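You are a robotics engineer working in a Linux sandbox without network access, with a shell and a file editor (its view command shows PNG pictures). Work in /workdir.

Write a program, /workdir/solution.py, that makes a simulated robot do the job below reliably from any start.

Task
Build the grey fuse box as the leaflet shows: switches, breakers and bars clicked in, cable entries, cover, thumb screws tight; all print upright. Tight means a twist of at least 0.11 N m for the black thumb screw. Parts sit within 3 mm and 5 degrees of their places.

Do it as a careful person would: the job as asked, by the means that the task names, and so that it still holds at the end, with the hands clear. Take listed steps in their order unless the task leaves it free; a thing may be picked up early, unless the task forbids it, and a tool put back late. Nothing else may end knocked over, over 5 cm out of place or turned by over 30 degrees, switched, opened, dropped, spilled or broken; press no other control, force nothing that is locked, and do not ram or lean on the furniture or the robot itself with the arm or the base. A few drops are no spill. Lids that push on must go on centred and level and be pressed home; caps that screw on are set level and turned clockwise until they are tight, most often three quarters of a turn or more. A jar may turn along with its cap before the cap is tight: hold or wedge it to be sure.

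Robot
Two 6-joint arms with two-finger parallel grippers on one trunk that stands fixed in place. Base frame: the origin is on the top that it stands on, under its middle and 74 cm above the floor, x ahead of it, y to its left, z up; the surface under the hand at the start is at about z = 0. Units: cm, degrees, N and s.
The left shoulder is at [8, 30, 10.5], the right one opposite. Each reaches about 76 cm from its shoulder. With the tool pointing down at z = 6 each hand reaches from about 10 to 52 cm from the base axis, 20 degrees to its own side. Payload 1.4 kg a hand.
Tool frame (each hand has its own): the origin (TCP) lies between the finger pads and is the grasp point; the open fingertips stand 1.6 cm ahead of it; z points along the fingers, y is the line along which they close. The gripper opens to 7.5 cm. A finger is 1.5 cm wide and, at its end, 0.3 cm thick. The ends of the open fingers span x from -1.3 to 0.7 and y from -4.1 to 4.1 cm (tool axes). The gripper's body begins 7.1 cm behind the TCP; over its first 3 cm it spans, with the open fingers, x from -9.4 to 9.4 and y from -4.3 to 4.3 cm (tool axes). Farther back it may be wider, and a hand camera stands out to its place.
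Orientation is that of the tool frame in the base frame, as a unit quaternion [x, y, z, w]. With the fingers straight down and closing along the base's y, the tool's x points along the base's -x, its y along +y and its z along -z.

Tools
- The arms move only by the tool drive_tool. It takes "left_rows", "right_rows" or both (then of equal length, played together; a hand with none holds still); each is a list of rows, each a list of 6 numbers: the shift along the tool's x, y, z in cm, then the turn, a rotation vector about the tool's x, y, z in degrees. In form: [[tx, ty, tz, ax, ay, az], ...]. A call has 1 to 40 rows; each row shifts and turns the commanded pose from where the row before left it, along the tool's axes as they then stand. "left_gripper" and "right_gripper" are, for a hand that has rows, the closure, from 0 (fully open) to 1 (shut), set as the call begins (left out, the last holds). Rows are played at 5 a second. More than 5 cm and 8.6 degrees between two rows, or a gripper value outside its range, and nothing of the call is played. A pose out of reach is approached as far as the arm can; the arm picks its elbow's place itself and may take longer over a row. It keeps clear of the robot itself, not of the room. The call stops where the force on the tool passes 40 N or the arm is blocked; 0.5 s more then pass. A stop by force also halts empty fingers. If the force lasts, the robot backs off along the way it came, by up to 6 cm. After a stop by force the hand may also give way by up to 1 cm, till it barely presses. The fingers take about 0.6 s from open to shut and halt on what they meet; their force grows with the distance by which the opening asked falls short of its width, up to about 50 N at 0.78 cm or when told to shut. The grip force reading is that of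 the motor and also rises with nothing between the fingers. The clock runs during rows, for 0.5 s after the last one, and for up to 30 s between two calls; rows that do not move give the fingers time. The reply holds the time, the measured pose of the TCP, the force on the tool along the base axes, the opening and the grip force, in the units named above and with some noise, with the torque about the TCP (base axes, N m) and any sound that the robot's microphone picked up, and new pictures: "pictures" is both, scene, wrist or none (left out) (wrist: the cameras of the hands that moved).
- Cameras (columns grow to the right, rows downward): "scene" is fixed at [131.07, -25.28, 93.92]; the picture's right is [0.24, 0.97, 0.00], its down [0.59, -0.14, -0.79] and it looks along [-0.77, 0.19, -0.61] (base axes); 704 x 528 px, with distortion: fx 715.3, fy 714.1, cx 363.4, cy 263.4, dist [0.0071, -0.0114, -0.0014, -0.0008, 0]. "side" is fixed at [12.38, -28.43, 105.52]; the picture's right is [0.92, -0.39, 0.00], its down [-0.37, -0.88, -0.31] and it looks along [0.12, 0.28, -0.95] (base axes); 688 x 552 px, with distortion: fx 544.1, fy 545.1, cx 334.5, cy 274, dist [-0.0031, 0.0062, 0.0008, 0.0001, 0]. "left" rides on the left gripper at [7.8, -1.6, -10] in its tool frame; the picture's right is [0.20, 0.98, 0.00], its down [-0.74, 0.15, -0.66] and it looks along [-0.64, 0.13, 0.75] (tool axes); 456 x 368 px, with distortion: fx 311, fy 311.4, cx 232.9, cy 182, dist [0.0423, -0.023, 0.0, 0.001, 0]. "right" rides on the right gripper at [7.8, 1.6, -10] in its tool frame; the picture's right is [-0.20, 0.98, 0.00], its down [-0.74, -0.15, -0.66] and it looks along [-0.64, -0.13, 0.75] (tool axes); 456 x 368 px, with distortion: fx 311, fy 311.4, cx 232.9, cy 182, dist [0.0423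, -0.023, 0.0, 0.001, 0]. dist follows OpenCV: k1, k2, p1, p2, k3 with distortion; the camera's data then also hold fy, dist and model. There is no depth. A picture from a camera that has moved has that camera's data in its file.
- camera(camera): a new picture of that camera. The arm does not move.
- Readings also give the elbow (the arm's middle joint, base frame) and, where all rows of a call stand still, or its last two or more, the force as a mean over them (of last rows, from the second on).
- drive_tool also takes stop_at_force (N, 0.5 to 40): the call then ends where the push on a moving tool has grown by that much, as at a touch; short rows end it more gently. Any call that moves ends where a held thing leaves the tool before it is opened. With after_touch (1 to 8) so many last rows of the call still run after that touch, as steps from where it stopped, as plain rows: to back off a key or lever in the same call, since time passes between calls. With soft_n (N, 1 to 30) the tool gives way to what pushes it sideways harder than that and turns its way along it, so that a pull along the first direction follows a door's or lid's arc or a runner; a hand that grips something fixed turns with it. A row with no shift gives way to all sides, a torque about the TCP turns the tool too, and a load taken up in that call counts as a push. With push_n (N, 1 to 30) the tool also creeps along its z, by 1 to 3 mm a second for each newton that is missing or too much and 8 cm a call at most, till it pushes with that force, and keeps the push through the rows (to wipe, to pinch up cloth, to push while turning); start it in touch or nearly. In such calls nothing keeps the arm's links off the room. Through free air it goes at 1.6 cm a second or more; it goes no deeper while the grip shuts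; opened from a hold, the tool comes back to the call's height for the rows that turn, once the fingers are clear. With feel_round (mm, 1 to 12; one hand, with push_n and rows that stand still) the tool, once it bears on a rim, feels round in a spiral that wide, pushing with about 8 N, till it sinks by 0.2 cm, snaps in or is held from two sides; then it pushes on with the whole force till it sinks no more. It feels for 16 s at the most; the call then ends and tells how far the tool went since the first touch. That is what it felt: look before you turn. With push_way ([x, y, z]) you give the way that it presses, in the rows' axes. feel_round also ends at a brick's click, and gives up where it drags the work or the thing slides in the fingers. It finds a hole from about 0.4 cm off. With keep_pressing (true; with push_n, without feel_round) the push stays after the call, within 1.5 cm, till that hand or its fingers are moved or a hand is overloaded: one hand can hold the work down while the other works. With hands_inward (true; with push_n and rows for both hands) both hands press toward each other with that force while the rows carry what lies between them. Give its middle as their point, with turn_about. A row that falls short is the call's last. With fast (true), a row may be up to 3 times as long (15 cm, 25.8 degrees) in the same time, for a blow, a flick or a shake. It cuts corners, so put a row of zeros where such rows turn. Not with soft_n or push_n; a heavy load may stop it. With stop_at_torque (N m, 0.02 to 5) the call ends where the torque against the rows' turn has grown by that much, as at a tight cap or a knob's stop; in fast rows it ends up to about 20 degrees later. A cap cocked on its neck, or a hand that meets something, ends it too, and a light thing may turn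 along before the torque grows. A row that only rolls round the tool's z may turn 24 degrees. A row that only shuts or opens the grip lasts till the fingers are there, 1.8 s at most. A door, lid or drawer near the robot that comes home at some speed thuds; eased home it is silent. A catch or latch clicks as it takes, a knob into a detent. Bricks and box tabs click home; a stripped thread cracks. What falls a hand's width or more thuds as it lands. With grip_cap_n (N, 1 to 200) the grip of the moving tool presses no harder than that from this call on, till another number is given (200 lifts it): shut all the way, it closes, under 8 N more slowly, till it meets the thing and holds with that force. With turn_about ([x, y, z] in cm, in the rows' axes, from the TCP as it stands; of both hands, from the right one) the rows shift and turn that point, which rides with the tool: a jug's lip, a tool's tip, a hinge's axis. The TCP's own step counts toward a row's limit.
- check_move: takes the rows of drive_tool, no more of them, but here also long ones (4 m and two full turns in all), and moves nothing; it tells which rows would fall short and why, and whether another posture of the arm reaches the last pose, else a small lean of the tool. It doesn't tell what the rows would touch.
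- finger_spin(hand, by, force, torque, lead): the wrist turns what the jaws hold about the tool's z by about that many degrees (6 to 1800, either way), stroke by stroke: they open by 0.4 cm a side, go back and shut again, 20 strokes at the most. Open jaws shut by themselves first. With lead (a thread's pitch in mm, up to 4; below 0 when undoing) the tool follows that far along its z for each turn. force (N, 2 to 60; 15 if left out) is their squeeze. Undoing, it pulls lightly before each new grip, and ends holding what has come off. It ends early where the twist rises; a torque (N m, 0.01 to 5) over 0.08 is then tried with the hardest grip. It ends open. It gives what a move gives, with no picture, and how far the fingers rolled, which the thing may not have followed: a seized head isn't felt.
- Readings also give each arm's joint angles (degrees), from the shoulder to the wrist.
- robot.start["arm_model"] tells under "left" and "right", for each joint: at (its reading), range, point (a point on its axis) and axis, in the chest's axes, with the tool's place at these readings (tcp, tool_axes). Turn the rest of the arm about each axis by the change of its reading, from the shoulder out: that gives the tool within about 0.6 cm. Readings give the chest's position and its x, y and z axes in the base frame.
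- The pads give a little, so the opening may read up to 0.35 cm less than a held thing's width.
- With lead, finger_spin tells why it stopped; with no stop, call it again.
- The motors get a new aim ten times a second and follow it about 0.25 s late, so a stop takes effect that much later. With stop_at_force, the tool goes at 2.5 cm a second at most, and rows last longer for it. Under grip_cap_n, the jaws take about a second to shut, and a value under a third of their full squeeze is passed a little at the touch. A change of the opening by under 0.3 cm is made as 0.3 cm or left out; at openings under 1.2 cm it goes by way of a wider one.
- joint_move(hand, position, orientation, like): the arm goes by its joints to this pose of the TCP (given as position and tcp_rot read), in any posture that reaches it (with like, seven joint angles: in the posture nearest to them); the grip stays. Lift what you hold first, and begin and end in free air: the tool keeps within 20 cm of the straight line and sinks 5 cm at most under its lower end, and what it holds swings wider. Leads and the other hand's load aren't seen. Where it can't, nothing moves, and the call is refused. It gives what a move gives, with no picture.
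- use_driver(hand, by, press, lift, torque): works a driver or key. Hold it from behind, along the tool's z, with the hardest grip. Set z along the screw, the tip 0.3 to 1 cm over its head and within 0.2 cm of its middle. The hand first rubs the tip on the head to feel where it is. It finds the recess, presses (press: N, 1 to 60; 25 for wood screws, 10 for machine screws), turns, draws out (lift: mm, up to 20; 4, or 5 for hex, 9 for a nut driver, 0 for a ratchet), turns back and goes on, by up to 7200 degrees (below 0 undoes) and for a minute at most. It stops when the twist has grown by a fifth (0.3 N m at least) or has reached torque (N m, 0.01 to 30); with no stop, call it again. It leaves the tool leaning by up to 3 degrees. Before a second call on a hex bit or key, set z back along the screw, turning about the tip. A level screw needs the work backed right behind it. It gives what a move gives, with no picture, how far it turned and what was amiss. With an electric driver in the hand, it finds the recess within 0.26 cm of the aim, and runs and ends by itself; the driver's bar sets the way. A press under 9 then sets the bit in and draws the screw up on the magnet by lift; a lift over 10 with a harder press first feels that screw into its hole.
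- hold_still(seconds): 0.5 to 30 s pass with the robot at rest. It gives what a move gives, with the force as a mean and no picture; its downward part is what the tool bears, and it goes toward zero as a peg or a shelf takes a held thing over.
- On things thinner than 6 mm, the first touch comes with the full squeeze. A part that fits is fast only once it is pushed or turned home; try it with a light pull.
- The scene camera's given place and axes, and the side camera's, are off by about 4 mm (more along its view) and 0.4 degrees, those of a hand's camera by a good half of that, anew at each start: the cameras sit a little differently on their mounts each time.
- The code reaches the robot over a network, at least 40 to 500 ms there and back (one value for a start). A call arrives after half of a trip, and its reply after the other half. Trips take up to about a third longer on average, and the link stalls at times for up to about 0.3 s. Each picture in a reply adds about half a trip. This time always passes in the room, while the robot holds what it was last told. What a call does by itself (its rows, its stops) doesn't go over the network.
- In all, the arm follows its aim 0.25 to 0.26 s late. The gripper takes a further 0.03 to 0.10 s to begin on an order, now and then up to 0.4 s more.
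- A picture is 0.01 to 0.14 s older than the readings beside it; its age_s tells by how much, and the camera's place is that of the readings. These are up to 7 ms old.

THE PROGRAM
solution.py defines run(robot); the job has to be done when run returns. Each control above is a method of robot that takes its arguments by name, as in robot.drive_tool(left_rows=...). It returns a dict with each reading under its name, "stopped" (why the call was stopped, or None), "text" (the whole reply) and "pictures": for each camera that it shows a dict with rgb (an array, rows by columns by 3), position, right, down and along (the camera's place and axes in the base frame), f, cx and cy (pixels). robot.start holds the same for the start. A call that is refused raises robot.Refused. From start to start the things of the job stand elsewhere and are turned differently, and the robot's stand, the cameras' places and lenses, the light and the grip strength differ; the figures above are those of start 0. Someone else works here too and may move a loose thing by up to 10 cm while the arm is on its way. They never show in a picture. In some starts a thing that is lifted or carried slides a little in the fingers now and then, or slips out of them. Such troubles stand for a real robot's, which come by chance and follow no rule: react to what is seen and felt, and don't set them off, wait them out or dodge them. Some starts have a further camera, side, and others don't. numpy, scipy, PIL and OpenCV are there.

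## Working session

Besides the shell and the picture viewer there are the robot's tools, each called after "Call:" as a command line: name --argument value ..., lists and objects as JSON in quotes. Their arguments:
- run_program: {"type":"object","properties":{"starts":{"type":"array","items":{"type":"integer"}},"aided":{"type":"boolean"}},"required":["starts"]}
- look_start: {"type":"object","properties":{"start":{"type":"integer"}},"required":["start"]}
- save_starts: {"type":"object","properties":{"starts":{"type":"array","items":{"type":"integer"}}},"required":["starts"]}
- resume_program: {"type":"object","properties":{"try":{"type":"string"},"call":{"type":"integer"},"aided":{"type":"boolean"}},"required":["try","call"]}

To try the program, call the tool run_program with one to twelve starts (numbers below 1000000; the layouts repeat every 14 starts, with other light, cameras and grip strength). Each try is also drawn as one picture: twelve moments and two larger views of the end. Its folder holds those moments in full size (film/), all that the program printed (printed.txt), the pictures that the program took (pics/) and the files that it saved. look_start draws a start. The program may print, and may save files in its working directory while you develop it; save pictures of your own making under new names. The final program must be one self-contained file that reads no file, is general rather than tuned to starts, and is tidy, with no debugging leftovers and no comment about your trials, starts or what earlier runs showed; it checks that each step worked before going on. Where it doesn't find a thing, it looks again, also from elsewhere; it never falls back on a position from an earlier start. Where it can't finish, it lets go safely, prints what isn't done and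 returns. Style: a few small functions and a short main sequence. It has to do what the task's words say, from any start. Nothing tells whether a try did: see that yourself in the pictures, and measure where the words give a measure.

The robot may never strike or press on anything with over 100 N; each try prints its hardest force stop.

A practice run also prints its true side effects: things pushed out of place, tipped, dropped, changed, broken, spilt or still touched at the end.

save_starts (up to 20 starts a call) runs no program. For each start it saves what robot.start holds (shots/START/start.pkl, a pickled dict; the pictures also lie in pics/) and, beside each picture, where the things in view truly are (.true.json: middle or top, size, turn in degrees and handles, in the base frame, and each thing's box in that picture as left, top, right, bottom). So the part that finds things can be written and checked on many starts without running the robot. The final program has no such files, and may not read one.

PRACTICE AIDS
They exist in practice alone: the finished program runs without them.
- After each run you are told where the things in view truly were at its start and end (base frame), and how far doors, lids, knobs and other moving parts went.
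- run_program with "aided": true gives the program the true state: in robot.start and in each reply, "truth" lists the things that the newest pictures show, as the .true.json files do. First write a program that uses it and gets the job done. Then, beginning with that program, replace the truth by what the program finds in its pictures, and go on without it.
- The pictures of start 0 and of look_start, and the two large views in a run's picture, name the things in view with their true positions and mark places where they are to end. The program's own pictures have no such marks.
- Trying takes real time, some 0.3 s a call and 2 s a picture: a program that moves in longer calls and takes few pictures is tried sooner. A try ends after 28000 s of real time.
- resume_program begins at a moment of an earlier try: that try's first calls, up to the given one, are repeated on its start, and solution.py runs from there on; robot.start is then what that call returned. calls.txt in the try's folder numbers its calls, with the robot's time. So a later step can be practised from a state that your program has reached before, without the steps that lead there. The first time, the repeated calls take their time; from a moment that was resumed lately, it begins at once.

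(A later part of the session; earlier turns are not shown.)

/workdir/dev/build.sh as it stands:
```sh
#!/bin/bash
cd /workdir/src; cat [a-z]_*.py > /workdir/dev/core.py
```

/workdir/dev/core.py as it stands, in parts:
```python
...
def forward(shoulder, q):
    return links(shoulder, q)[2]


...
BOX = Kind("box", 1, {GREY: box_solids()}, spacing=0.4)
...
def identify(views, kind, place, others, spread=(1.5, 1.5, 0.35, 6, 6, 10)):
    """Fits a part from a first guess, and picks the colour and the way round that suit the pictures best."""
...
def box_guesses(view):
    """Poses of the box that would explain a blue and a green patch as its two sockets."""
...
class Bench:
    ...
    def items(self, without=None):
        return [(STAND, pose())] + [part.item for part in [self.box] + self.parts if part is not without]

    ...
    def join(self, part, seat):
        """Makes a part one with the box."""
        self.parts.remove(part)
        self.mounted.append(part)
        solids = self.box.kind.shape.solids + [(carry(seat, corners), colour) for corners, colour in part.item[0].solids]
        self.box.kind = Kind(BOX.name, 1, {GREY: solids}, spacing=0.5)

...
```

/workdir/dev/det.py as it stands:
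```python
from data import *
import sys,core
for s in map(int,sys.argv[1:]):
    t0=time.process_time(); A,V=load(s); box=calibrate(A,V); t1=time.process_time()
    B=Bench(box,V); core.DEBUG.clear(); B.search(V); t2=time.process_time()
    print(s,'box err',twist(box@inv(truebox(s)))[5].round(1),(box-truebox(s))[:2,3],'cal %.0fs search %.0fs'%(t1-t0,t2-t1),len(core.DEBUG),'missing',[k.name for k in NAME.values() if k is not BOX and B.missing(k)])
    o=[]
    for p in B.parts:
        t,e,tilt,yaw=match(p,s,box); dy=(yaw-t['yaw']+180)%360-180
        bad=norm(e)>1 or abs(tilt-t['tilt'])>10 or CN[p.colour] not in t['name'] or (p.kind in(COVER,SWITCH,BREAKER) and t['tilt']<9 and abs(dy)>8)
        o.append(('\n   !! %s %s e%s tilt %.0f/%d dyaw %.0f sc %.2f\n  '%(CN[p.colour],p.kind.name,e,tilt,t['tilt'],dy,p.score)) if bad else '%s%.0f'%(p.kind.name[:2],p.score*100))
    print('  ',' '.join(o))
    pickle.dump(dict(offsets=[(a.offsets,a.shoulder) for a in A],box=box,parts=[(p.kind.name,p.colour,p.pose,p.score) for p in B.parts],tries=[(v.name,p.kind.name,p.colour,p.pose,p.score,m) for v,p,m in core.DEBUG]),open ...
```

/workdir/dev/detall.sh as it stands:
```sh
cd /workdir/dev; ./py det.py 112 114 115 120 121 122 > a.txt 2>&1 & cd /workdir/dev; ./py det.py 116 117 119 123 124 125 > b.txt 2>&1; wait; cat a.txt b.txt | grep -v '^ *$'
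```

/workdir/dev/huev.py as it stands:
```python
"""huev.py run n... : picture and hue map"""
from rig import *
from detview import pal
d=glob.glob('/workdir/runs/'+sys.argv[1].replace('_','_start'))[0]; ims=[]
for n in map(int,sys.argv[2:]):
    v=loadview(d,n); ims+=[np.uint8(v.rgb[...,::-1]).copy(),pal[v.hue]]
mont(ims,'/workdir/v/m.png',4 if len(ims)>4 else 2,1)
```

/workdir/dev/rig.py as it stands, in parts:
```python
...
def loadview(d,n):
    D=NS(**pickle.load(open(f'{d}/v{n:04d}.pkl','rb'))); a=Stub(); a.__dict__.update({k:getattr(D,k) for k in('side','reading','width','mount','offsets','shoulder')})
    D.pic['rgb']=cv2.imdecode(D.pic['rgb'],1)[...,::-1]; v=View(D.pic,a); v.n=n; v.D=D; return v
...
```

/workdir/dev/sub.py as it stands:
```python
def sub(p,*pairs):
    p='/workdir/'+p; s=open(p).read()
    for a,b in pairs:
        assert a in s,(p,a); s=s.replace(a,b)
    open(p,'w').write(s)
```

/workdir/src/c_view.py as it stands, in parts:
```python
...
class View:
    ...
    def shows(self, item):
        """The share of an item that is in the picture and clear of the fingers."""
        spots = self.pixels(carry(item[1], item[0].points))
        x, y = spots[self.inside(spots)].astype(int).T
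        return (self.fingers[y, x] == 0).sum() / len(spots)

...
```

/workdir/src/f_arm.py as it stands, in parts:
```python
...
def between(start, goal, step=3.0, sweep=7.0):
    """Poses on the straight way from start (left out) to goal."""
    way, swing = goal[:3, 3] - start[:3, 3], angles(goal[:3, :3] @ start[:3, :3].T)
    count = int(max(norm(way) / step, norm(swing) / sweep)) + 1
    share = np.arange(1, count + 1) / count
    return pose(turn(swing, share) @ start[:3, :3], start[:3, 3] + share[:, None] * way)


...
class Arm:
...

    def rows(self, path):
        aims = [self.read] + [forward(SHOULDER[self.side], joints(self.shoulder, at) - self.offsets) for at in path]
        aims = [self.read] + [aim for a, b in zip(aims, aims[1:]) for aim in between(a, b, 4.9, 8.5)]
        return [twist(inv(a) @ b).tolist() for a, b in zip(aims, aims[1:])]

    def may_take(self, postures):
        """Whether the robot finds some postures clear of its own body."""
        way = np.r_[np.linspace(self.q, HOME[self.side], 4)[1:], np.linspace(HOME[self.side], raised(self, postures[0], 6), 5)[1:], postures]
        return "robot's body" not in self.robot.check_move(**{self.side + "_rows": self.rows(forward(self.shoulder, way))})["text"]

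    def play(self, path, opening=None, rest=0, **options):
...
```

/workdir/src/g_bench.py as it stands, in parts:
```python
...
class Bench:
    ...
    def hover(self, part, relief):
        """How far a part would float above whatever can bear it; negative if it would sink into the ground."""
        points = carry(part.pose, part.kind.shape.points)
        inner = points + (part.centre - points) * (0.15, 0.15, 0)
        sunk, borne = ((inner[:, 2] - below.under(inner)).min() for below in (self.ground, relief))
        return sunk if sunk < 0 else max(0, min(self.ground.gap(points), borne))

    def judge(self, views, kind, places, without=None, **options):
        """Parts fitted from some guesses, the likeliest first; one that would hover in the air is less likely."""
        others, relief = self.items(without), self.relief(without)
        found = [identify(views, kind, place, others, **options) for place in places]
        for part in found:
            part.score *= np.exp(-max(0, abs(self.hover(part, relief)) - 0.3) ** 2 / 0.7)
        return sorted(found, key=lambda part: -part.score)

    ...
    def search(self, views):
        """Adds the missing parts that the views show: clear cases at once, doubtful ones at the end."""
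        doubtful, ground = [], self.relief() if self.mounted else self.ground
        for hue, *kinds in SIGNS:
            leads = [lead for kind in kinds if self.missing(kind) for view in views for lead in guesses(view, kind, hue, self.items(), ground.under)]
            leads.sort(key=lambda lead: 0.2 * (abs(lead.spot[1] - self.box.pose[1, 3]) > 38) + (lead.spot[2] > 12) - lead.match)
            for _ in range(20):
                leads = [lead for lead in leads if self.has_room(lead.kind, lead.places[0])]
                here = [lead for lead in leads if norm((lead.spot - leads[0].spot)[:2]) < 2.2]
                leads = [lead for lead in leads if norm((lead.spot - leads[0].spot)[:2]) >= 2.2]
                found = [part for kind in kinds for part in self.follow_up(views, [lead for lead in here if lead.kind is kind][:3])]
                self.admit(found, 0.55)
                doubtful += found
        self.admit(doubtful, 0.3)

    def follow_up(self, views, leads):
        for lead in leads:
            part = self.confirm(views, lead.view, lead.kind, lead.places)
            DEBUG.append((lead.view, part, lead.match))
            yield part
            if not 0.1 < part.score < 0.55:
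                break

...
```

```bash
cd /workdir; dev/py - <<'E'
from sub import sub
sub('src/g_bench.py',("""            part.score *= np.exp(-max(0, abs(self.hover(part, relief)) - 0.3) ** 2 / 0.7)
""","""            part.score *= np.exp(-max(0, abs(self.hover(part, relief) + 0.4) - 0.7) ** 2 / 0.7)
"""),("""        for lead in leads:
            part = self.confirm""","""        for least, lead in zip((-1, 0.15, 1), leads):
            part = self.confirm"""),("if not 0.1 < part.score < 0.55:","if not least < part.score < 0.55:"),("lead.kind is kind][:3])]","lead.kind is kind])]"))
E
bash dev/build.sh; bash dev/detall.sh | cut -c1-170 | grep -E "missing|!!" | sed 's/box err.*cal/cal/'
```

```text
112 cal 4s search 37s 127 missing []
   !! black cable entry e[-1.81 -0.19  0.83] tilt 90/0 dyaw -113 sc 0.54
   !! black thumb screw e[-0.15 -1.55 -0.36] tilt 179/146 dyaw 24 sc 0.40
   !! blue bar e[-21.8  -16.53  -1.8 ] tilt 90/0 dyaw -180 sc 0.32
114 cal 3s search 27s 55 missing []
115 cal 3s search 33s 94 missing []
   !! black cable entry e[-0.41  0.72  0.7 ] tilt 19/0 dyaw 1 sc 0.58
120 cal 3s search 37s 97 missing []
121 cal 3s search 32s 97 missing []
   !! red switch e[-0.29  0.39 -0.51] tilt 91/105 dyaw -84 sc 0.32
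122 cal 3s search 27s 57 missing []
116 cal 4s search 35s 100 missing ['bar']
   !! black cable entry e[-1.28  0.2  -0.37] tilt 2/0 dyaw -0 sc 0.64
   !! black cable entry e[-1.29  0.23  0.01] tilt 0/0 dyaw -180 sc 0.69
   !! black thumb screw e[-0.19 -0.52  0.42] tilt 94/61 dyaw -171 sc 0.38
117 cal 3s search 22s 36 missing []
119 cal 3s search 46s 163 missing []
123 cal 3s search 24s 48 missing []
124 cal 3s search 30s 68 missing []
   !! black cable entry e[ 0.04 -0.01  0.71] tilt 20/0 dyaw 180 sc 0.61
125 cal 3s search 30s 70 missing []
```

```bash
cd /workdir; cat > dev/sm.py <<'E'
import sys,glob,re,collections
for d in sorted(glob.glob('/workdir/runs/'+sys.argv[1]+'*')):
    L=open(d+'/log.txt').read().split('\n'); s=int(d.split('start')[-1]); done=[l for l in L if l.startswith('DONE')]
    tr=[(i+1,l[9:]) for i,l in enumerate(L) if l.startswith('Trouble: ')]; C=collections.OrderedDict()
    for i,t in tr: C.setdefault(t,[]).append(i)
    ex=[i for i,l in enumerate(L) if l.startswith('Traceback')]
    print(s,'L%d'%(s%14),'done',len(done),done[-1].split()[-1] if done else '','picks',sum('plan ' in l for l in L)//2,'|','; '.join('%s %s'%(t[:44],v[:4]) for t,v in C.items()))
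    for i in ex:
        j=next(j for j in range(i+1,len(L)) if not L[j].startswith(' ')); print('    EXC line',j+1,L[j][:110])
E
```

```text
(no output)
```

Call:
run_program --starts '[294,295,296,297,298,299]' --aided true

```text
start 294: the program ran to its end; ended at 155 s after 134 calls; force stops 0; side effects: none; picture: runs/019_start294/film.png
truly, at the start (base frame, cm): black cable entry middle [23.1, 1.9, 2.6], turned -69.0 degrees; black cable entry middle [15.4, -36.7, 1.4], turned -146.0 degrees; white fuse box cover middle [39.5, -26.0, 3.3], turned -90.0 degrees; red main switch middle [41.5, 23.6, 5.0], turned -90.0 degrees; black trip switch middle [51.7, 19.1, 2.6], turned 0.0 degrees; blue circuit breaker middle [28.5, 15.6, 5.0], turned -90.0 degrees; blue circuit breaker middle [28.5, 25.2, 5.0], turned -90.0 degrees; blue circuit breaker middle [28.5, 30.0, 5.0], turned -90.0 degrees; yellow circuit breaker middle [28.5, 20.4, 5.0], turned -90.0 degrees; yellow circuit breaker middle [28.5, 34.8, 5.0], turned -90.0 degrees; blue neutral bar middle [41.5, 29.6, 2.5], turned 0.0 degrees; green earth bar middle [41.0, 36.2, 1.9], turned -169.0 degrees; black thumb screw middle [6.9, 2.1, 1.3], turned 126.0 degrees; black thumb screw middle [20.3, -18.5, 1.9], turned -6.0 degrees; grey fuse box middle [36.0, 0.0, 4.2], turned -90.0 degrees; fuse box kit board middle [36.0, 0.0, 1.5], turned -90.0 degrees
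truly, at the end (base frame, cm): black cable entry middle [23.1, 1.9, 2.6], turned -69.0 degrees; black cable entry middle [15.4, -36.7, 1.4], turned -146.0 degrees; white fuse box cover middle [39.5, -26.0, 3.3], turned -90.0 degrees; red main switch middle [36.0, 6.3, 5.7], turned -90.0 degrees; black trip switch middle [51.8, 19.1, 2.6], turned 0.0 degrees; blue circuit breaker middle [28.5, 15.6, 5.0], turned -90.0 degrees; blue circuit breaker middle [28.5, 25.2, 5.0], turned -90.0 degrees; blue circuit breaker middle [28.5, 30.0, 5.0], turned -90.0 degrees; yellow circuit breaker middle [28.5, 20.4, 5.0], turned -90.0 degrees; yellow circuit breaker middle [28.5, 34.8, 5.0], turned -90.0 degrees; blue neutral bar middle [41.5, 29.6, 2.5], turned 0.0 degrees; green earth bar middle [41.0, 36.2, 1.9], turned -169.0 degrees; black thumb screw middle [6.9, 2.1, 1.3], turned 126.0 degrees; black thumb screw middle [20.3, -18.5, 1.9], turned -6.0 degrees; grey fuse box middle [36.0, 0.0, 4.2], turned -90.0 degrees; fuse box kit board middle [36.0, 0.0, 1.5], turned -90.0 degrees

start 295: the program ran to its end; ended at 213 s after 169 calls; force stops 0; side effects: none; picture: runs/019_start295/film.png
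truly, at the start (base frame, cm): black cable entry middle [22.5, -6.0, 2.6], turned -13.0 degrees; black cable entry middle [16.6, -5.3, 1.4], turned 131.0 degrees; white fuse box cover middle [39.5, -26.0, 3.3], turned -90.0 degrees; red main switch middle [41.5, 23.6, 5.0], turned -90.0 degrees; black trip switch middle [41.5, 16.6, 5.0], turned -90.0 degrees; blue circuit breaker middle [28.5, 15.6, 5.0], turned -90.0 degrees; blue circuit breaker middle [28.5, 25.2, 5.0], turned -90.0 degrees; blue circuit breaker middle [28.5, 30.0, 5.0], turned -90.0 degrees; yellow circuit breaker middle [28.5, 20.4, 5.0], turned -90.0 degrees; yellow circuit breaker middle [28.5, 34.8, 5.0], turned -90.0 degrees; blue neutral bar middle [49.7, 24.1, 1.9], turned -125.0 degrees; green earth bar middle [49.9, 33.3, 1.9], turned 3.0 degrees; black thumb screw middle [13.6, -12.1, 1.3], turned 14.0 degrees; black thumb screw middle [20.5, -24.2, 1.9], turned 28.0 degrees; grey fuse box middle [36.0, 0.0, 4.2], turned -90.0 degrees; fuse box kit board middle [36.0, 0.0, 1.5], turned -90.0 degrees
truly, at the end (base frame, cm): black cable entry middle [22.5, -6.0, 2.6], turned -13.0 degrees; black cable entry middle [16.6, -5.3, 1.4], turned 131.0 degrees; white fuse box cover middle [39.5, -26.0, 3.3], turned -90.0 degrees; red main switch middle [36.0, 6.3, 5.7], turned -90.0 degrees; black trip switch middle [36.0, 2.7, 5.7], turned -90.0 degrees; blue circuit breaker middle [28.5, 15.6, 5.0], turned -90.0 degrees; blue circuit breaker middle [28.5, 25.2, 5.0], turned -90.0 degrees; blue circuit breaker middle [28.5, 30.0, 5.0], turned -90.0 degrees; yellow circuit breaker middle [28.5, 20.4, 5.0], turned -90.0 degrees; yellow circuit breaker middle [28.5, 34.8, 5.0], turned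 -90.0 degrees; blue neutral bar middle [49.7, 24.1, 1.9], turned -125.0 degrees; green earth bar middle [49.9, 33.3, 1.9], turned 3.0 degrees; black thumb screw middle [13.6, -12.1, 1.3], turned 14.0 degrees; black thumb screw middle [20.5, -24.2, 1.9], turned 28.0 degrees; fuse box kit board middle [36.0, 0.0, 1.5], turned -90.0 degrees; grey fuse box middle [36.0, 0.0, 4.2], turned -90.0 degrees

start 296: the program ran to its end; ended at 184 s after 184 calls; force stops 0; side effects: none; picture: runs/019_start296/film.png
truly, at the start (base frame, cm): black cable entry middle [18.5, 1.6, 1.4], turned 136.0 degrees; black cable entry middle [19.8, -28.9, 1.4], turned 60.0 degrees; white fuse box cover middle [45.0, -27.1, 3.2], turned 92.0 degrees; red main switch middle [41.5, 23.6, 5.0], turned -90.0 degrees; black trip switch middle [38.2, 17.9, 3.0], turned 118.0 degrees; blue circuit breaker middle [28.5, 15.6, 5.0], turned -90.0 degrees; blue circuit breaker middle [28.5, 25.2, 5.0], turned -90.0 degrees; blue circuit breaker middle [28.5, 30.0, 5.0], turned -90.0 degrees; yellow circuit breaker middle [28.5, 20.4, 5.0], turned -90.0 degrees; yellow circuit breaker middle [28.5, 34.8, 5.0], turned -90.0 degrees; blue neutral bar middle [51.3, 29.4, 0.7], turned 90.0 degrees; green earth bar middle [39.5, 34.6, 1.9], turned -33.0 degrees; black thumb screw middle [17.3, -15.7, 1.3], turned -33.0 degrees; black thumb screw middle [19.6, -17.3, 1.3], turned 158.0 degrees; grey fuse box middle [36.0, 0.0, 4.2], turned -90.0 degrees; fuse box kit board middle [36.0, 0.0, 1.5], turned -90.0 degrees
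truly, at the end (base frame, cm): black cable entry middle [18.5, 1.6, 1.4], turned 136.0 degrees; black cable entry middle [19.8, -28.9, 1.4], turned 60.0 degrees; white fuse box cover middle [45.0, -27.1, 3.2], turned 92.0 degrees; red main switch middle [36.0, 6.3, 5.7], turned -90.0 degrees; black trip switch middle [16.3, 8.9, 1.8], turned -90.0 degrees; blue circuit breaker middle [28.5, 15.6, 5.0], turned -90.0 degrees; blue circuit breaker middle [28.5, 25.2, 5.0], turned -90.0 degrees; blue circuit breaker middle [28.5, 30.0, 5.0], turned -90.0 degrees; yellow circuit breaker middle [28.5, 20.4, 5.0], turned -90.0 degrees; yellow circuit breaker middle [28.5, 34.8, 5.0], turned -90.0 degrees; blue neutral bar middle [51.3, 29.4, 0.7], turned 90.0 degrees; green earth bar middle [39.5, 34.6, 1.9], turned -33.0 degrees; black thumb screw middle [17.3, -15.7, 1.3], turned -33.0 degrees; black thumb screw middle [19.6, -17.3, 1.3], turned 158.0 degrees; fuse box kit board middle [36.0, 0.0, 1.5], turned -90.0 degrees; grey fuse box middle [36.0, 0.0, 4.2], turned -90.0 degrees

start 297: the program ran to its end; ended at 304 s after 274 calls; force stops 0; side effects: none; picture: runs/019_start297/film.png
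truly, at the start (base frame, cm): black cable entry middle [13.3, -24.9, 1.4], turned -87.0 degrees; black cable entry middle [11.6, 12.5, 1.4], turned -116.0 degrees; white fuse box cover middle [34.5, -21.0, 3.3], turned -90.0 degrees; red main switch middle [36.5, 28.6, 5.0], turned -90.0 degrees; black trip switch middle [36.5, 21.6, 5.0], turned -90.0 degrees; blue circuit breaker middle [23.5, 20.6, 5.0], turned -90.0 degrees; blue circuit breaker middle [23.5, 30.2, 5.0], turned -90.0 degrees; blue circuit breaker middle [23.5, 35.0, 5.0], turned -90.0 degrees; yellow circuit breaker middle [23.5, 25.4, 5.0], turned -90.0 degrees; yellow circuit breaker middle [23.5, 39.8, 5.0], turned -90.0 degrees; blue neutral bar middle [44.8, 36.1, 1.9], turned 54.0 degrees; green earth bar middle [34.8, 42.8, 1.9], turned 168.0 degrees; black thumb screw middle [15.3, -19.6, 1.6], turned -9.0 degrees; black thumb screw middle [13.3, 0.1, 0.9], turned -32.0 degrees; grey fuse box middle [31.0, 5.0, 4.2], turned -90.0 degrees; fuse box kit board middle [31.0, 5.0, 1.5], turned -90.0 degrees
truly, at the end (base frame, cm): black cable entry middle [13.3, -24.9, 1.4], turned -87.0 degrees; black cable entry middle [11.6, 12.5, 1.4], turned -116.0 degrees; white fuse box cover middle [34.5, -21.0, 3.3], turned -90.0 degrees; red main switch middle [31.0, 11.3, 5.7], turned -89.0 degrees; black trip switch middle [31.0, 7.7, 5.7], turned -90.0 degrees; blue circuit breaker middle [23.5, 20.6, 5.0], turned -90.0 degrees; blue circuit breaker middle [31.0, 3.2, 5.7], turned -90.0 degrees; blue circuit breaker middle [31.0, 5.0, 5.7], turned -90.0 degrees; yellow circuit breaker middle [23.5, 25.4, 5.0], turned -90.0 degrees; yellow circuit breaker middle [23.5, 39.8, 5.0], turned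 -90.0 degrees; blue neutral bar middle [44.8, 36.1, 1.9], turned 54.0 degrees; green earth bar middle [34.8, 42.8, 1.9], turned 168.0 degrees; black thumb screw middle [15.3, -19.6, 1.6], turned -9.0 degrees; black thumb screw middle [13.3, 0.1, 0.9], turned -32.0 degrees; grey fuse box middle [31.0, 5.0, 4.2], turned -90.0 degrees; fuse box kit board middle [31.0, 5.0, 1.5], turned -90.0 degrees

start 298: the program ran to its end; ended at 298 s after 291 calls; force stops 0; side effects: none; picture: runs/019_start298/film.png
truly, at the start (base frame, cm): black cable entry middle [16.5, -11.6, 1.4], turned -12.0 degrees; black cable entry middle [19.2, -5.7, 1.4], turned 122.0 degrees; white fuse box cover middle [41.2, -25.4, 3.3], turned 85.0 degrees; red main switch middle [41.5, 23.6, 5.0], turned -90.0 degrees; black trip switch middle [39.4, 17.2, 3.0], turned -99.0 degrees; blue circuit breaker middle [28.5, 15.6, 5.0], turned -90.0 degrees; blue circuit breaker middle [28.5, 25.2, 5.0], turned -90.0 degrees; blue circuit breaker middle [28.5, 30.0, 5.0], turned -90.0 degrees; yellow circuit breaker middle [28.5, 20.4, 5.0], turned -90.0 degrees; yellow circuit breaker middle [28.5, 34.8, 5.0], turned -90.0 degrees; blue neutral bar middle [41.5, 29.6, 2.5], turned 0.0 degrees; green earth bar middle [40.4, 33.7, 1.9], turned -155.0 degrees; black thumb screw middle [20.3, -26.7, 1.6], turned 178.0 degrees; black thumb screw middle [15.1, -32.6, 0.9], turned 55.0 degrees; grey fuse box middle [36.0, 0.0, 4.2], turned -90.0 degrees; fuse box kit board middle [36.0, 0.0, 1.5], turned -90.0 degrees
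truly, at the end (base frame, cm): black cable entry middle [16.5, -11.6, 1.4], turned -12.0 degrees; black cable entry middle [19.2, -5.7, 1.4], turned 122.0 degrees; white fuse box cover middle [41.2, -25.4, 3.3], turned 85.0 degrees; red main switch middle [36.0, 6.3, 5.7], turned -90.0 degrees; black trip switch middle [36.0, 2.7, 5.7], turned -90.0 degrees; blue circuit breaker middle [28.5, 15.6, 5.0], turned -90.0 degrees; blue circuit breaker middle [28.5, 25.2, 5.0], turned -90.0 degrees; blue circuit breaker middle [28.5, 30.0, 5.0], turned -90.0 degrees; yellow circuit breaker middle [28.5, 20.4, 5.0], turned -90.0 degrees; yellow circuit breaker middle [28.5, 34.8, 5.0], turned -90.0 degrees; blue neutral bar middle [41.5, 29.6, 2.5], turned 0.0 degrees; green earth bar middle [40.4, 33.7, 1.9], turned -155.0 degrees; black thumb screw middle [20.3, -26.7, 1.6], turned 178.0 degrees; black thumb screw middle [15.1, -32.6, 0.9], turned 55.0 degrees; grey fuse box middle [36.0, 0.0, 4.2], turned -90.0 degrees; fuse box kit board middle [36.0, 0.0, 1.5], turned -90.0 degrees

start 299: the program ran to its end; ended at 199 s after 176 calls; force stops 0; side effects: none; picture: runs/019_start299/film.png
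truly, at the start (base frame, cm): black cable entry middle [20.1, 8.5, 0.7], turned -97.0 degrees; black cable entry middle [19.4, -30.3, 1.4], turned -55.0 degrees; white fuse box cover middle [41.5, -26.1, 3.3], turned -168.0 degrees; red main switch middle [41.5, 23.6, 5.0], turned -90.0 degrees; black trip switch middle [41.5, 16.6, 5.0], turned -90.0 degrees; blue circuit breaker middle [28.5, 15.6, 5.0], turned -90.0 degrees; blue circuit breaker middle [28.5, 25.2, 5.0], turned -90.0 degrees; blue circuit breaker middle [28.5, 30.0, 5.0], turned -90.0 degrees; yellow circuit breaker middle [28.5, 20.4, 5.0], turned -90.0 degrees; yellow circuit breaker middle [28.5, 34.8, 5.0], turned -90.0 degrees; blue neutral bar middle [48.0, 26.4, 1.9], turned 86.0 degrees; green earth bar middle [38.8, 36.5, 1.9], turned -38.0 degrees; black thumb screw middle [24.4, -24.7, 2.5], turned 125.0 degrees; black thumb screw middle [19.7, -2.8, 1.3], turned 39.0 degrees; grey fuse box middle [36.0, 0.0, 4.2], turned -90.0 degrees; fuse box kit board middle [36.0, 0.0, 1.5], turned -90.0 degrees
truly, at the end (base frame, cm): black cable entry middle [20.1, 8.5, 0.7], turned -97.0 degrees; black cable entry middle [19.4, -30.3, 1.4], turned -55.0 degrees; white fuse box cover middle [41.5, -26.1, 3.3], turned -168.0 degrees; red main switch middle [36.0, 6.3, 5.7], turned -90.0 degrees; black trip switch middle [36.0, 2.7, 5.7], turned -90.0 degrees; blue circuit breaker middle [28.5, 15.6, 5.0], turned -90.0 degrees; blue circuit breaker middle [28.5, 25.2, 5.0], turned -90.0 degrees; blue circuit breaker middle [28.5, 30.0, 5.0], turned -90.0 degrees; yellow circuit breaker middle [28.5, 20.4, 5.0], turned -90.0 degrees; yellow circuit breaker middle [28.5, 34.8, 5.0], turned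 -90.0 degrees; blue neutral bar middle [48.0, 26.4, 1.9], turned 86.0 degrees; green earth bar middle [38.8, 36.5, 1.9], turned -38.0 degrees; black thumb screw middle [24.6, -24.6, 2.5], turned 52.0 degrees; black thumb screw middle [19.7, -2.8, 1.3], turned 39.0 degrees; fuse box kit board middle [36.0, 0.0, 1.5], turned -90.0 degrees; grey fuse box middle [36.0, 0.0, 4.2], turned -90.0 degrees
```

```bash
cd /workdir; dev/py dev/sm.py 019; grep -A14 Traceback runs/019_start295/log.txt | grep -v "\^\^\|~~" | cut -c1-160 | head -12
```

```text
294 L0 done 1 143s picks 1 | 
    EXC line 98 Refused: the rows must be a list of 1 to 40 entries
295 L1 done 2 202s picks 2 | 
    EXC line 139 Refused: the rows must be a list of 1 to 40 entries
296 L2 done 1 140s picks 2 | 
    EXC line 125 Refused: the rows must be a list of 1 to 40 entries
297 L3 done 4 299s picks 4 | 
    EXC line 250 Refused: the rows must be a list of 1 to 40 entries
298 L4 done 2 287s picks 4 | 
    EXC line 233 Refused: the rows must be a list of 1 to 40 entries
299 L5 done 2 189s picks 2 | 
    EXC line 146 Refused: the rows must be a list of 1 to 40 entries
Traceback (most recent call last):
  File "/workdir/dev/rig.py", line 17, in call
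    r=f(**k); G.n+=1
Refused: the rows must be a list of 1 to 40 entries
   #167 212s l21 [18.85  8.71 -0.88]  at [26.93 37.78 21.65] F [2.  1.4 3.5] w 7.45 
   #168 213s r1 [ 0.2  -0.07 -0.16]  at [ 27.57 -37.13  21.8 ] F [ 0.8 -2.7 -2.2] w 7.51 
```

```bash
cd /workdir; dev/py - <<'E'
from sub import sub
sub('src/f_arm.py',("""    def rows(self, path):
""","""    def rows(self, path, limits=(4.9, 8.5)):
"""),("between(a, b, 4.9, 8.5)","between(a, b, *limits)"),
("""        return "robot's body" not in self.robot.check_move(**{self.side + "_rows": self.rows(forward(self.shoulder, way))})["text"]
""","""        rows = self.rows(forward(self.shoulder, way), (400, 400))
        return "robot's body" not in self.robot.check_move(**{self.side + "_rows": rows})["text"]
"""))
E
bash dev/build.sh; dev/py -c "import exp5"
```

```text
(no output)
```

Call:
run_program --starts '[308,309,310,311,312,313]' --aided true

```text
start 308: the program ran to its end; ended at 757 s after 528 calls; force stops 0; side effects: none; picture: runs/020_start308/film.png
truly, at the start (base frame, cm): black cable entry middle [23.1, 1.9, 2.6], turned -69.0 degrees; black cable entry middle [15.4, -36.7, 1.4], turned -146.0 degrees; white fuse box cover middle [39.5, -26.0, 3.3], turned -90.0 degrees; red main switch middle [41.5, 23.6, 5.0], turned -90.0 degrees; black trip switch middle [51.7, 19.1, 2.6], turned 0.0 degrees; blue circuit breaker middle [28.5, 15.6, 5.0], turned -90.0 degrees; blue circuit breaker middle [28.5, 25.2, 5.0], turned -90.0 degrees; blue circuit breaker middle [28.5, 30.0, 5.0], turned -90.0 degrees; yellow circuit breaker middle [28.5, 20.4, 5.0], turned -90.0 degrees; yellow circuit breaker middle [28.5, 34.8, 5.0], turned -90.0 degrees; blue neutral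 bar middle [41.5, 29.6, 2.5], turned 0.0 degrees; green earth bar middle [41.0, 36.2, 1.9], turned -169.0 degrees; black thumb screw middle [6.9, 2.1, 1.3], turned 126.0 degrees; black thumb screw middle [20.3, -18.5, 1.9], turned -6.0 degrees; grey fuse box middle [36.0, 0.0, 4.2], turned -90.0 degrees; fuse box kit board middle [36.0, 0.0, 1.5], turned -90.0 degrees
truly, at the end (base frame, cm): black cable entry middle [23.1, 1.9, 2.6], turned -69.0 degrees; black cable entry middle [15.4, -36.7, 1.4], turned -146.0 degrees; white fuse box cover middle [39.5, -26.0, 3.3], turned -90.0 degrees; red main switch middle [36.0, 6.4, 5.7], turned -90.0 degrees; black trip switch middle [36.0, 2.8, 5.7], turned -90.0 degrees; blue circuit breaker middle [36.0, 0.1, 5.7], turned -90.0 degrees; blue circuit breaker middle [36.0, -1.7, 5.7], turned -90.0 degrees; blue circuit breaker middle [36.1, -3.5, 5.7], turned -90.0 degrees; yellow circuit breaker middle [36.0, -5.4, 5.7], turned -90.0 degrees; yellow circuit breaker middle [28.6, 35.2, 5.0], turned -90.0 degrees; blue neutral bar middle [41.5, 29.6, 2.5], turned 0.0 degrees; green earth bar middle [41.0, 36.2, 1.9], turned -169.0 degrees; black thumb screw middle [6.9, 2.1, 1.3], turned 126.0 degrees; black thumb screw middle [20.2, -18.7, 1.9], turned -8.0 degrees; grey fuse box middle [36.0, 0.1, 4.2], turned -90.0 degrees; fuse box kit board middle [36.0, 0.0, 1.5], turned -90.0 degrees

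start 309: the program ran to its end; ended at 1108 s after 1233 calls; force stops 0; side effects: none; picture: runs/020_start309/film.png
truly, at the start (base frame, cm): black cable entry middle [22.5, -6.0, 2.6], turned -13.0 degrees; black cable entry middle [16.6, -5.3, 1.4], turned 131.0 degrees; white fuse box cover middle [39.5, -26.0, 3.3], turned -90.0 degrees; red main switch middle [41.5, 23.6, 5.0], turned -90.0 degrees; black trip switch middle [41.5, 16.6, 5.0], turned -90.0 degrees; blue circuit breaker middle [28.5, 15.6, 5.0], turned -90.0 degrees; blue circuit breaker middle [28.5, 25.2, 5.0], turned -90.0 degrees; blue circuit breaker middle [28.5, 30.0, 5.0], turned -90.0 degrees; yellow circuit breaker middle [28.5, 20.4, 5.0], turned -90.0 degrees; yellow circuit breaker middle [28.5, 34.8, 5.0], turned -90.0 degrees; blue neutral bar middle [49.7, 24.1, 1.9], turned -125.0 degrees; green earth bar middle [49.9, 33.3, 1.9], turned 3.0 degrees; black thumb screw middle [13.6, -12.1, 1.3], turned 14.0 degrees; black thumb screw middle [20.5, -24.2, 1.9], turned 28.0 degrees; grey fuse box middle [36.0, 0.0, 4.2], turned -90.0 degrees; fuse box kit board middle [36.0, 0.0, 1.5], turned -90.0 degrees
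truly, at the end (base frame, cm): black cable entry middle [22.5, -6.0, 2.6], turned -13.0 degrees; black cable entry middle [16.6, -5.3, 1.4], turned 131.0 degrees; white fuse box cover middle [39.5, -26.0, 3.3], turned -90.0 degrees; red main switch middle [36.0, 6.3, 5.7], turned -90.0 degrees; black trip switch middle [36.0, 2.7, 5.7], turned -90.0 degrees; blue circuit breaker middle [36.0, -3.6, 5.7], turned -90.0 degrees; blue circuit breaker middle [36.0, 0.0, 5.7], turned -90.0 degrees; blue circuit breaker middle [36.0, -1.8, 5.7], turned -90.0 degrees; yellow circuit breaker middle [36.0, -5.4, 5.7], turned -90.0 degrees; yellow circuit breaker middle [36.0, -7.2, 5.7], turned -90.0 degrees; blue neutral bar middle [49.7, 24.1, 1.9], turned -125.0 degrees; green earth bar middle [49.9, 33.3, 1.9], turned 3.0 degrees; black thumb screw middle [13.6, -12.1, 1.3], turned 14.0 degrees; black thumb screw middle [20.5, -24.2, 1.9], turned 28.0 degrees; fuse box kit board middle [36.0, 0.0, 1.5], turned -90.0 degrees; grey fuse box middle [36.0, 0.0, 4.2], turned -90.0 degrees

start 310: the program ran to its end; ended at 964 s after 1198 calls; force stops 0; side effects: none; picture: runs/020_start310/film.png
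truly, at the start (base frame, cm): black cable entry middle [18.5, 1.6, 1.4], turned 136.0 degrees; black cable entry middle [19.8, -28.9, 1.4], turned 60.0 degrees; white fuse box cover middle [45.0, -27.1, 3.2], turned 92.0 degrees; red main switch middle [41.5, 23.6, 5.0], turned -90.0 degrees; black trip switch middle [38.2, 17.9, 3.0], turned 118.0 degrees; blue circuit breaker middle [28.5, 15.6, 5.0], turned -90.0 degrees; blue circuit breaker middle [28.5, 25.2, 5.0], turned -90.0 degrees; blue circuit breaker middle [28.5, 30.0, 5.0], turned -90.0 degrees; yellow circuit breaker middle [28.5, 20.4, 5.0], turned -90.0 degrees; yellow circuit breaker middle [28.5, 34.8, 5.0], turned -90.0 degrees; blue neutral bar middle [51.3, 29.4, 0.7], turned 90.0 degrees; green earth bar middle [39.5, 34.6, 1.9], turned -33.0 degrees; black thumb screw middle [17.3, -15.7, 1.3], turned -33.0 degrees; black thumb screw middle [19.6, -17.3, 1.3], turned 158.0 degrees; grey fuse box middle [36.0, 0.0, 4.2], turned -90.0 degrees; fuse box kit board middle [36.0, 0.0, 1.5], turned -90.0 degrees
truly, at the end (base frame, cm): black cable entry middle [18.5, 1.6, 1.4], turned 136.0 degrees; black cable entry middle [19.8, -28.9, 1.4], turned 60.0 degrees; white fuse box cover middle [45.1, -27.1, 3.2], turned 91.0 degrees; red main switch middle [36.0, 6.3, 5.7], turned -90.0 degrees; black trip switch middle [36.0, 2.7, 5.7], turned -90.0 degrees; blue circuit breaker middle [36.1, -1.8, 5.7], turned -90.0 degrees; blue circuit breaker middle [36.1, 0.0, 5.7], turned -90.0 degrees; blue circuit breaker middle [36.0, -3.6, 5.7], turned -90.0 degrees; yellow circuit breaker middle [36.0, -5.4, 5.7], turned -90.0 degrees; yellow circuit breaker middle [36.0, -7.2, 5.7], turned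 -90.0 degrees; blue neutral bar middle [51.3, 29.4, 0.7], turned 90.0 degrees; green earth bar middle [39.5, 34.6, 1.9], turned -33.0 degrees; black thumb screw middle [17.3, -15.7, 1.3], turned -33.0 degrees; black thumb screw middle [19.6, -17.3, 1.3], turned 158.0 degrees; fuse box kit board middle [36.0, 0.0, 1.5], turned -90.0 degrees; grey fuse box middle [36.0, 0.0, 4.2], turned -90.0 degrees

start 311: the program ran to its end; ended at 1759 s after 2613 calls; force stops 0; side effects: none; picture: runs/020_start311/film.png
truly, at the start (base frame, cm): black cable entry middle [13.3, -24.9, 1.4], turned -87.0 degrees; black cable entry middle [11.6, 12.5, 1.4], turned -116.0 degrees; white fuse box cover middle [34.5, -21.0, 3.3], turned -90.0 degrees; red main switch middle [36.5, 28.6, 5.0], turned -90.0 degrees; black trip switch middle [36.5, 21.6, 5.0], turned -90.0 degrees; blue circuit breaker middle [23.5, 20.6, 5.0], turned -90.0 degrees; blue circuit breaker middle [23.5, 30.2, 5.0], turned -90.0 degrees; blue circuit breaker middle [23.5, 35.0, 5.0], turned -90.0 degrees; yellow circuit breaker middle [23.5, 25.4, 5.0], turned -90.0 degrees; yellow circuit breaker middle [23.5, 39.8, 5.0], turned -90.0 degrees; blue neutral bar middle [44.8, 36.1, 1.9], turned 54.0 degrees; green earth bar middle [34.8, 42.8, 1.9], turned 168.0 degrees; black thumb screw middle [15.3, -19.6, 1.6], turned -9.0 degrees; black thumb screw middle [13.3, 0.1, 0.9], turned -32.0 degrees; grey fuse box middle [31.0, 5.0, 4.2], turned -90.0 degrees; fuse box kit board middle [31.0, 5.0, 1.5], turned -90.0 degrees
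truly, at the end (base frame, cm): black cable entry middle [21.6, 1.0, 3.4], turned -90.0 degrees; black cable entry middle [21.6, 9.1, 3.4], turned -90.0 degrees; white fuse box cover middle [31.1, 5.0, 6.9], turned -90.0 degrees; red main switch middle [31.0, 11.4, 5.7], turned -90.0 degrees; black trip switch middle [31.0, 7.8, 5.7], turned -90.0 degrees; blue circuit breaker middle [31.0, 5.1, 5.7], turned -90.0 degrees; blue circuit breaker middle [31.1, 1.5, 5.7], turned -90.0 degrees; blue circuit breaker middle [31.1, 3.3, 5.7], turned -90.0 degrees; yellow circuit breaker middle [31.1, -0.3, 5.7], turned -90.0 degrees; yellow circuit breaker middle [31.0, -2.1, 5.7], turned -90.0 degrees; blue neutral bar middle [37.7, 10.9, 2.9], turned -90.0 degrees; green earth bar middle [37.7, 2.3, 2.9], turned -90.0 degrees; black thumb screw middle [15.3, -19.6, 1.6], turned -9.0 degrees; black thumb screw middle [13.3, 0.1, 0.9], turned -32.0 degrees; grey fuse box middle [31.0, 5.1, 4.2], turned -90.0 degrees; fuse box kit board middle [31.0, 5.0, 1.5], turned -90.0 degrees

start 312: the program ran to its end; ended at 861 s after 794 calls; force stops 0; side effects: none; picture: runs/020_start312/film.png
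truly, at the start (base frame, cm): black cable entry middle [16.5, -11.6, 1.4], turned -12.0 degrees; black cable entry middle [19.2, -5.7, 1.4], turned 122.0 degrees; white fuse box cover middle [41.2, -25.4, 3.3], turned 85.0 degrees; red main switch middle [41.5, 23.6, 5.0], turned -90.0 degrees; black trip switch middle [39.4, 17.2, 3.0], turned -99.0 degrees; blue circuit breaker middle [28.5, 15.6, 5.0], turned -90.0 degrees; blue circuit breaker middle [28.5, 25.2, 5.0], turned -90.0 degrees; blue circuit breaker middle [28.5, 30.0, 5.0], turned -90.0 degrees; yellow circuit breaker middle [28.5, 20.4, 5.0], turned -90.0 degrees; yellow circuit breaker middle [28.5, 34.8, 5.0], turned -90.0 degrees; blue neutral bar middle [41.5, 29.6, 2.5], turned 0.0 degrees; green earth bar middle [40.4, 33.7, 1.9], turned -155.0 degrees; black thumb screw middle [20.3, -26.7, 1.6], turned 178.0 degrees; black thumb screw middle [15.1, -32.6, 0.9], turned 55.0 degrees; grey fuse box middle [36.0, 0.0, 4.2], turned -90.0 degrees; fuse box kit board middle [36.0, 0.0, 1.5], turned -90.0 degrees
truly, at the end (base frame, cm): black cable entry middle [16.5, -11.6, 1.4], turned -12.0 degrees; black cable entry middle [19.2, -5.7, 1.4], turned 122.0 degrees; white fuse box cover middle [41.2, -25.4, 3.3], turned 85.0 degrees; red main switch middle [36.0, 6.2, 5.7], turned -90.0 degrees; black trip switch middle [36.0, 2.6, 5.7], turned -90.0 degrees; blue circuit breaker middle [36.0, -0.1, 5.7], turned -90.0 degrees; blue circuit breaker middle [36.0, -1.9, 5.7], turned -90.0 degrees; blue circuit breaker middle [36.0, -3.7, 5.7], turned -90.0 degrees; yellow circuit breaker middle [36.0, -5.5, 5.7], turned -90.0 degrees; yellow circuit breaker middle [35.9, -7.3, 5.7], turned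 -90.0 degrees; blue neutral bar middle [41.5, 29.6, 2.5], turned 0.0 degrees; green earth bar middle [40.4, 33.7, 1.9], turned -155.0 degrees; black thumb screw middle [20.3, -26.7, 1.6], turned 178.0 degrees; black thumb screw middle [15.1, -32.6, 0.9], turned 55.0 degrees; grey fuse box middle [36.0, -0.1, 4.2], turned -90.0 degrees; fuse box kit board middle [36.0, 0.0, 1.5], turned -90.0 degrees

start 313: the program crashed; ended at 57 s after 74 calls; force stops 0; side effects: none; picture: runs/020_start313/film.png
truly, at the start (base frame, cm): black cable entry middle [20.1, 8.5, 0.7], turned -97.0 degrees; black cable entry middle [19.4, -30.3, 1.4], turned -55.0 degrees; white fuse box cover middle [41.5, -26.1, 3.3], turned -168.0 degrees; red main switch middle [41.5, 23.6, 5.0], turned -90.0 degrees; black trip switch middle [41.5, 16.6, 5.0], turned -90.0 degrees; blue circuit breaker middle [28.5, 15.6, 5.0], turned -90.0 degrees; blue circuit breaker middle [28.5, 25.2, 5.0], turned -90.0 degrees; blue circuit breaker middle [28.5, 30.0, 5.0], turned -90.0 degrees; yellow circuit breaker middle [28.5, 20.4, 5.0], turned -90.0 degrees; yellow circuit breaker middle [28.5, 34.8, 5.0], turned -90.0 degrees; blue neutral bar middle [48.0, 26.4, 1.9], turned 86.0 degrees; green earth bar middle [38.8, 36.5, 1.9], turned -38.0 degrees; black thumb screw middle [24.4, -24.7, 2.5], turned 125.0 degrees; black thumb screw middle [19.7, -2.8, 1.3], turned 39.0 degrees; grey fuse box middle [36.0, 0.0, 4.2], turned -90.0 degrees; fuse box kit board middle [36.0, 0.0, 1.5], turned -90.0 degrees
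truly, at the end (base frame, cm): black cable entry middle [20.1, 8.5, 0.7], turned -97.0 degrees; black cable entry middle [19.4, -30.3, 1.4], turned -55.0 degrees; white fuse box cover middle [41.5, -26.1, 3.3], turned -168.0 degrees; red main switch middle [41.5, 23.6, 5.0], turned -90.0 degrees; black trip switch middle [41.5, 16.6, 5.0], turned -90.0 degrees; blue circuit breaker middle [28.5, 15.6, 5.0], turned -90.0 degrees; blue circuit breaker middle [28.5, 25.2, 5.0], turned -90.0 degrees; blue circuit breaker middle [28.5, 30.0, 5.0], turned -90.0 degrees; yellow circuit breaker middle [28.5, 20.4, 5.0], turned -90.0 degrees; yellow circuit breaker middle [28.5, 34.8, 5.0], turned -90.0 degrees; blue neutral bar middle [48.0, 26.4, 1.9], turned 86.0 degrees; green earth bar middle [38.8, 36.5, 1.9], turned -38.0 degrees; black thumb screw middle [24.4, -24.7, 2.5], turned 125.0 degrees; black thumb screw middle [19.7, -2.8, 1.3], turned 39.0 degrees; grey fuse box middle [36.0, 0.0, 4.2], turned -90.0 degrees; fuse box kit board middle [36.0, 0.0, 1.5], turned -90.0 degrees
Traceback (most recent call last):
  File "solution.py", line 4, in run
    import exp5; exp5.run(robot)
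                 ~~~~~~~~^^^^^^^
  File "/workdir/dev/exp5.py", line 25, in run
    F=G.F=Builder(robot)
          ~~~~~~~^^^^^^^
  File "/workdir/dev/core.py", line 1174, in __init__
    self.bench = Bench(calibrate(self.arms, views), views)
                       ~~~~~~~~~^^^^^^^^^^^^^^^^^^
  File "/workdir/dev/core.py", line 905, in calibrate
    box = solve_offsets(arms, sightings(starts, spread))
  File "/workdir/dev/core.py", line 877, in solve_offsets
    raise Trouble("the fuse box is not in sight")
core.Trouble: the fuse box is not in sight
```

```bash
cd /workdir; dev/py dev/sm.py 020
```

```text
308 L0 done 6 650s picks 9 | the fuse box is not where it was [451]
    EXC line 477 core.Trouble: the fuse box is not to be found
309 L1 done 7 803s picks 13 | a part slipped from the fingers [152, 541, 638]; no way to take the bar to its place [715, 720, 725, 730]
    EXC line 924 core.Trouble: the bar could not be mounted
310 L2 done 7 557s picks 9 | no way to take the bar to its place [501, 506, 511, 516]
    EXC line 714 core.Trouble: the bar could not be mounted
311 L3 done 12 1745s picks 25 | the breaker does not go in [502]; no way to take the bar to its place [970]; the hand is too near the robot's body [1148, 1218]
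    EXC line 1423 core.Trouble: no clear way for the arm
312 L4 done 7 798s picks 10 | the switch has moved [109]
    EXC line 690 core.Trouble: no bar is to be found
313 L5 done 0  picks 0 | 
```

```bash
cd /workdir; cat > dev/calv.py <<'E'
from rig import *
d=glob.glob('/workdir/runs/'+sys.argv[1].replace('_','_start'))[0]
V=[loadview(d,int(f[-8:-4])) for f in sorted(glob.glob(d+'/v*.pkl'))[:23]]
for v in V:
    g=list(box_guesses(v)); print(v.n,v.arm.side[0],[('%.2f'%v.shows((BOX.shape,p)),'%.2f'%identify([v],BOX,p,[],(3,3,3,6,6,6)).score) for p in g],end='; ')
E
dev/py dev/calv.py 020_313; dev/py dev/huev.py 020_313 34 68
```

```text
7 l []; 10 l []; 13 l []; 16 l []; 19 l [('0.55', '0.66')]; 22 l [('0.54', '0.67')]; 25 l [('0.55', '0.65')]; 28 l []; 31 l []; 34 l [('0.52', '0.68')]; 37 l [('0.77', '0.67')]; 40 l [('0.60', '0.67')]; 44 r []; 47 r []; 50 r []; 53 r []; 56 r []; 59 r [('0.34', '0.00')]; 62 r []; 65 r []; 68 r []; 71 r []; 74 r []; 
```

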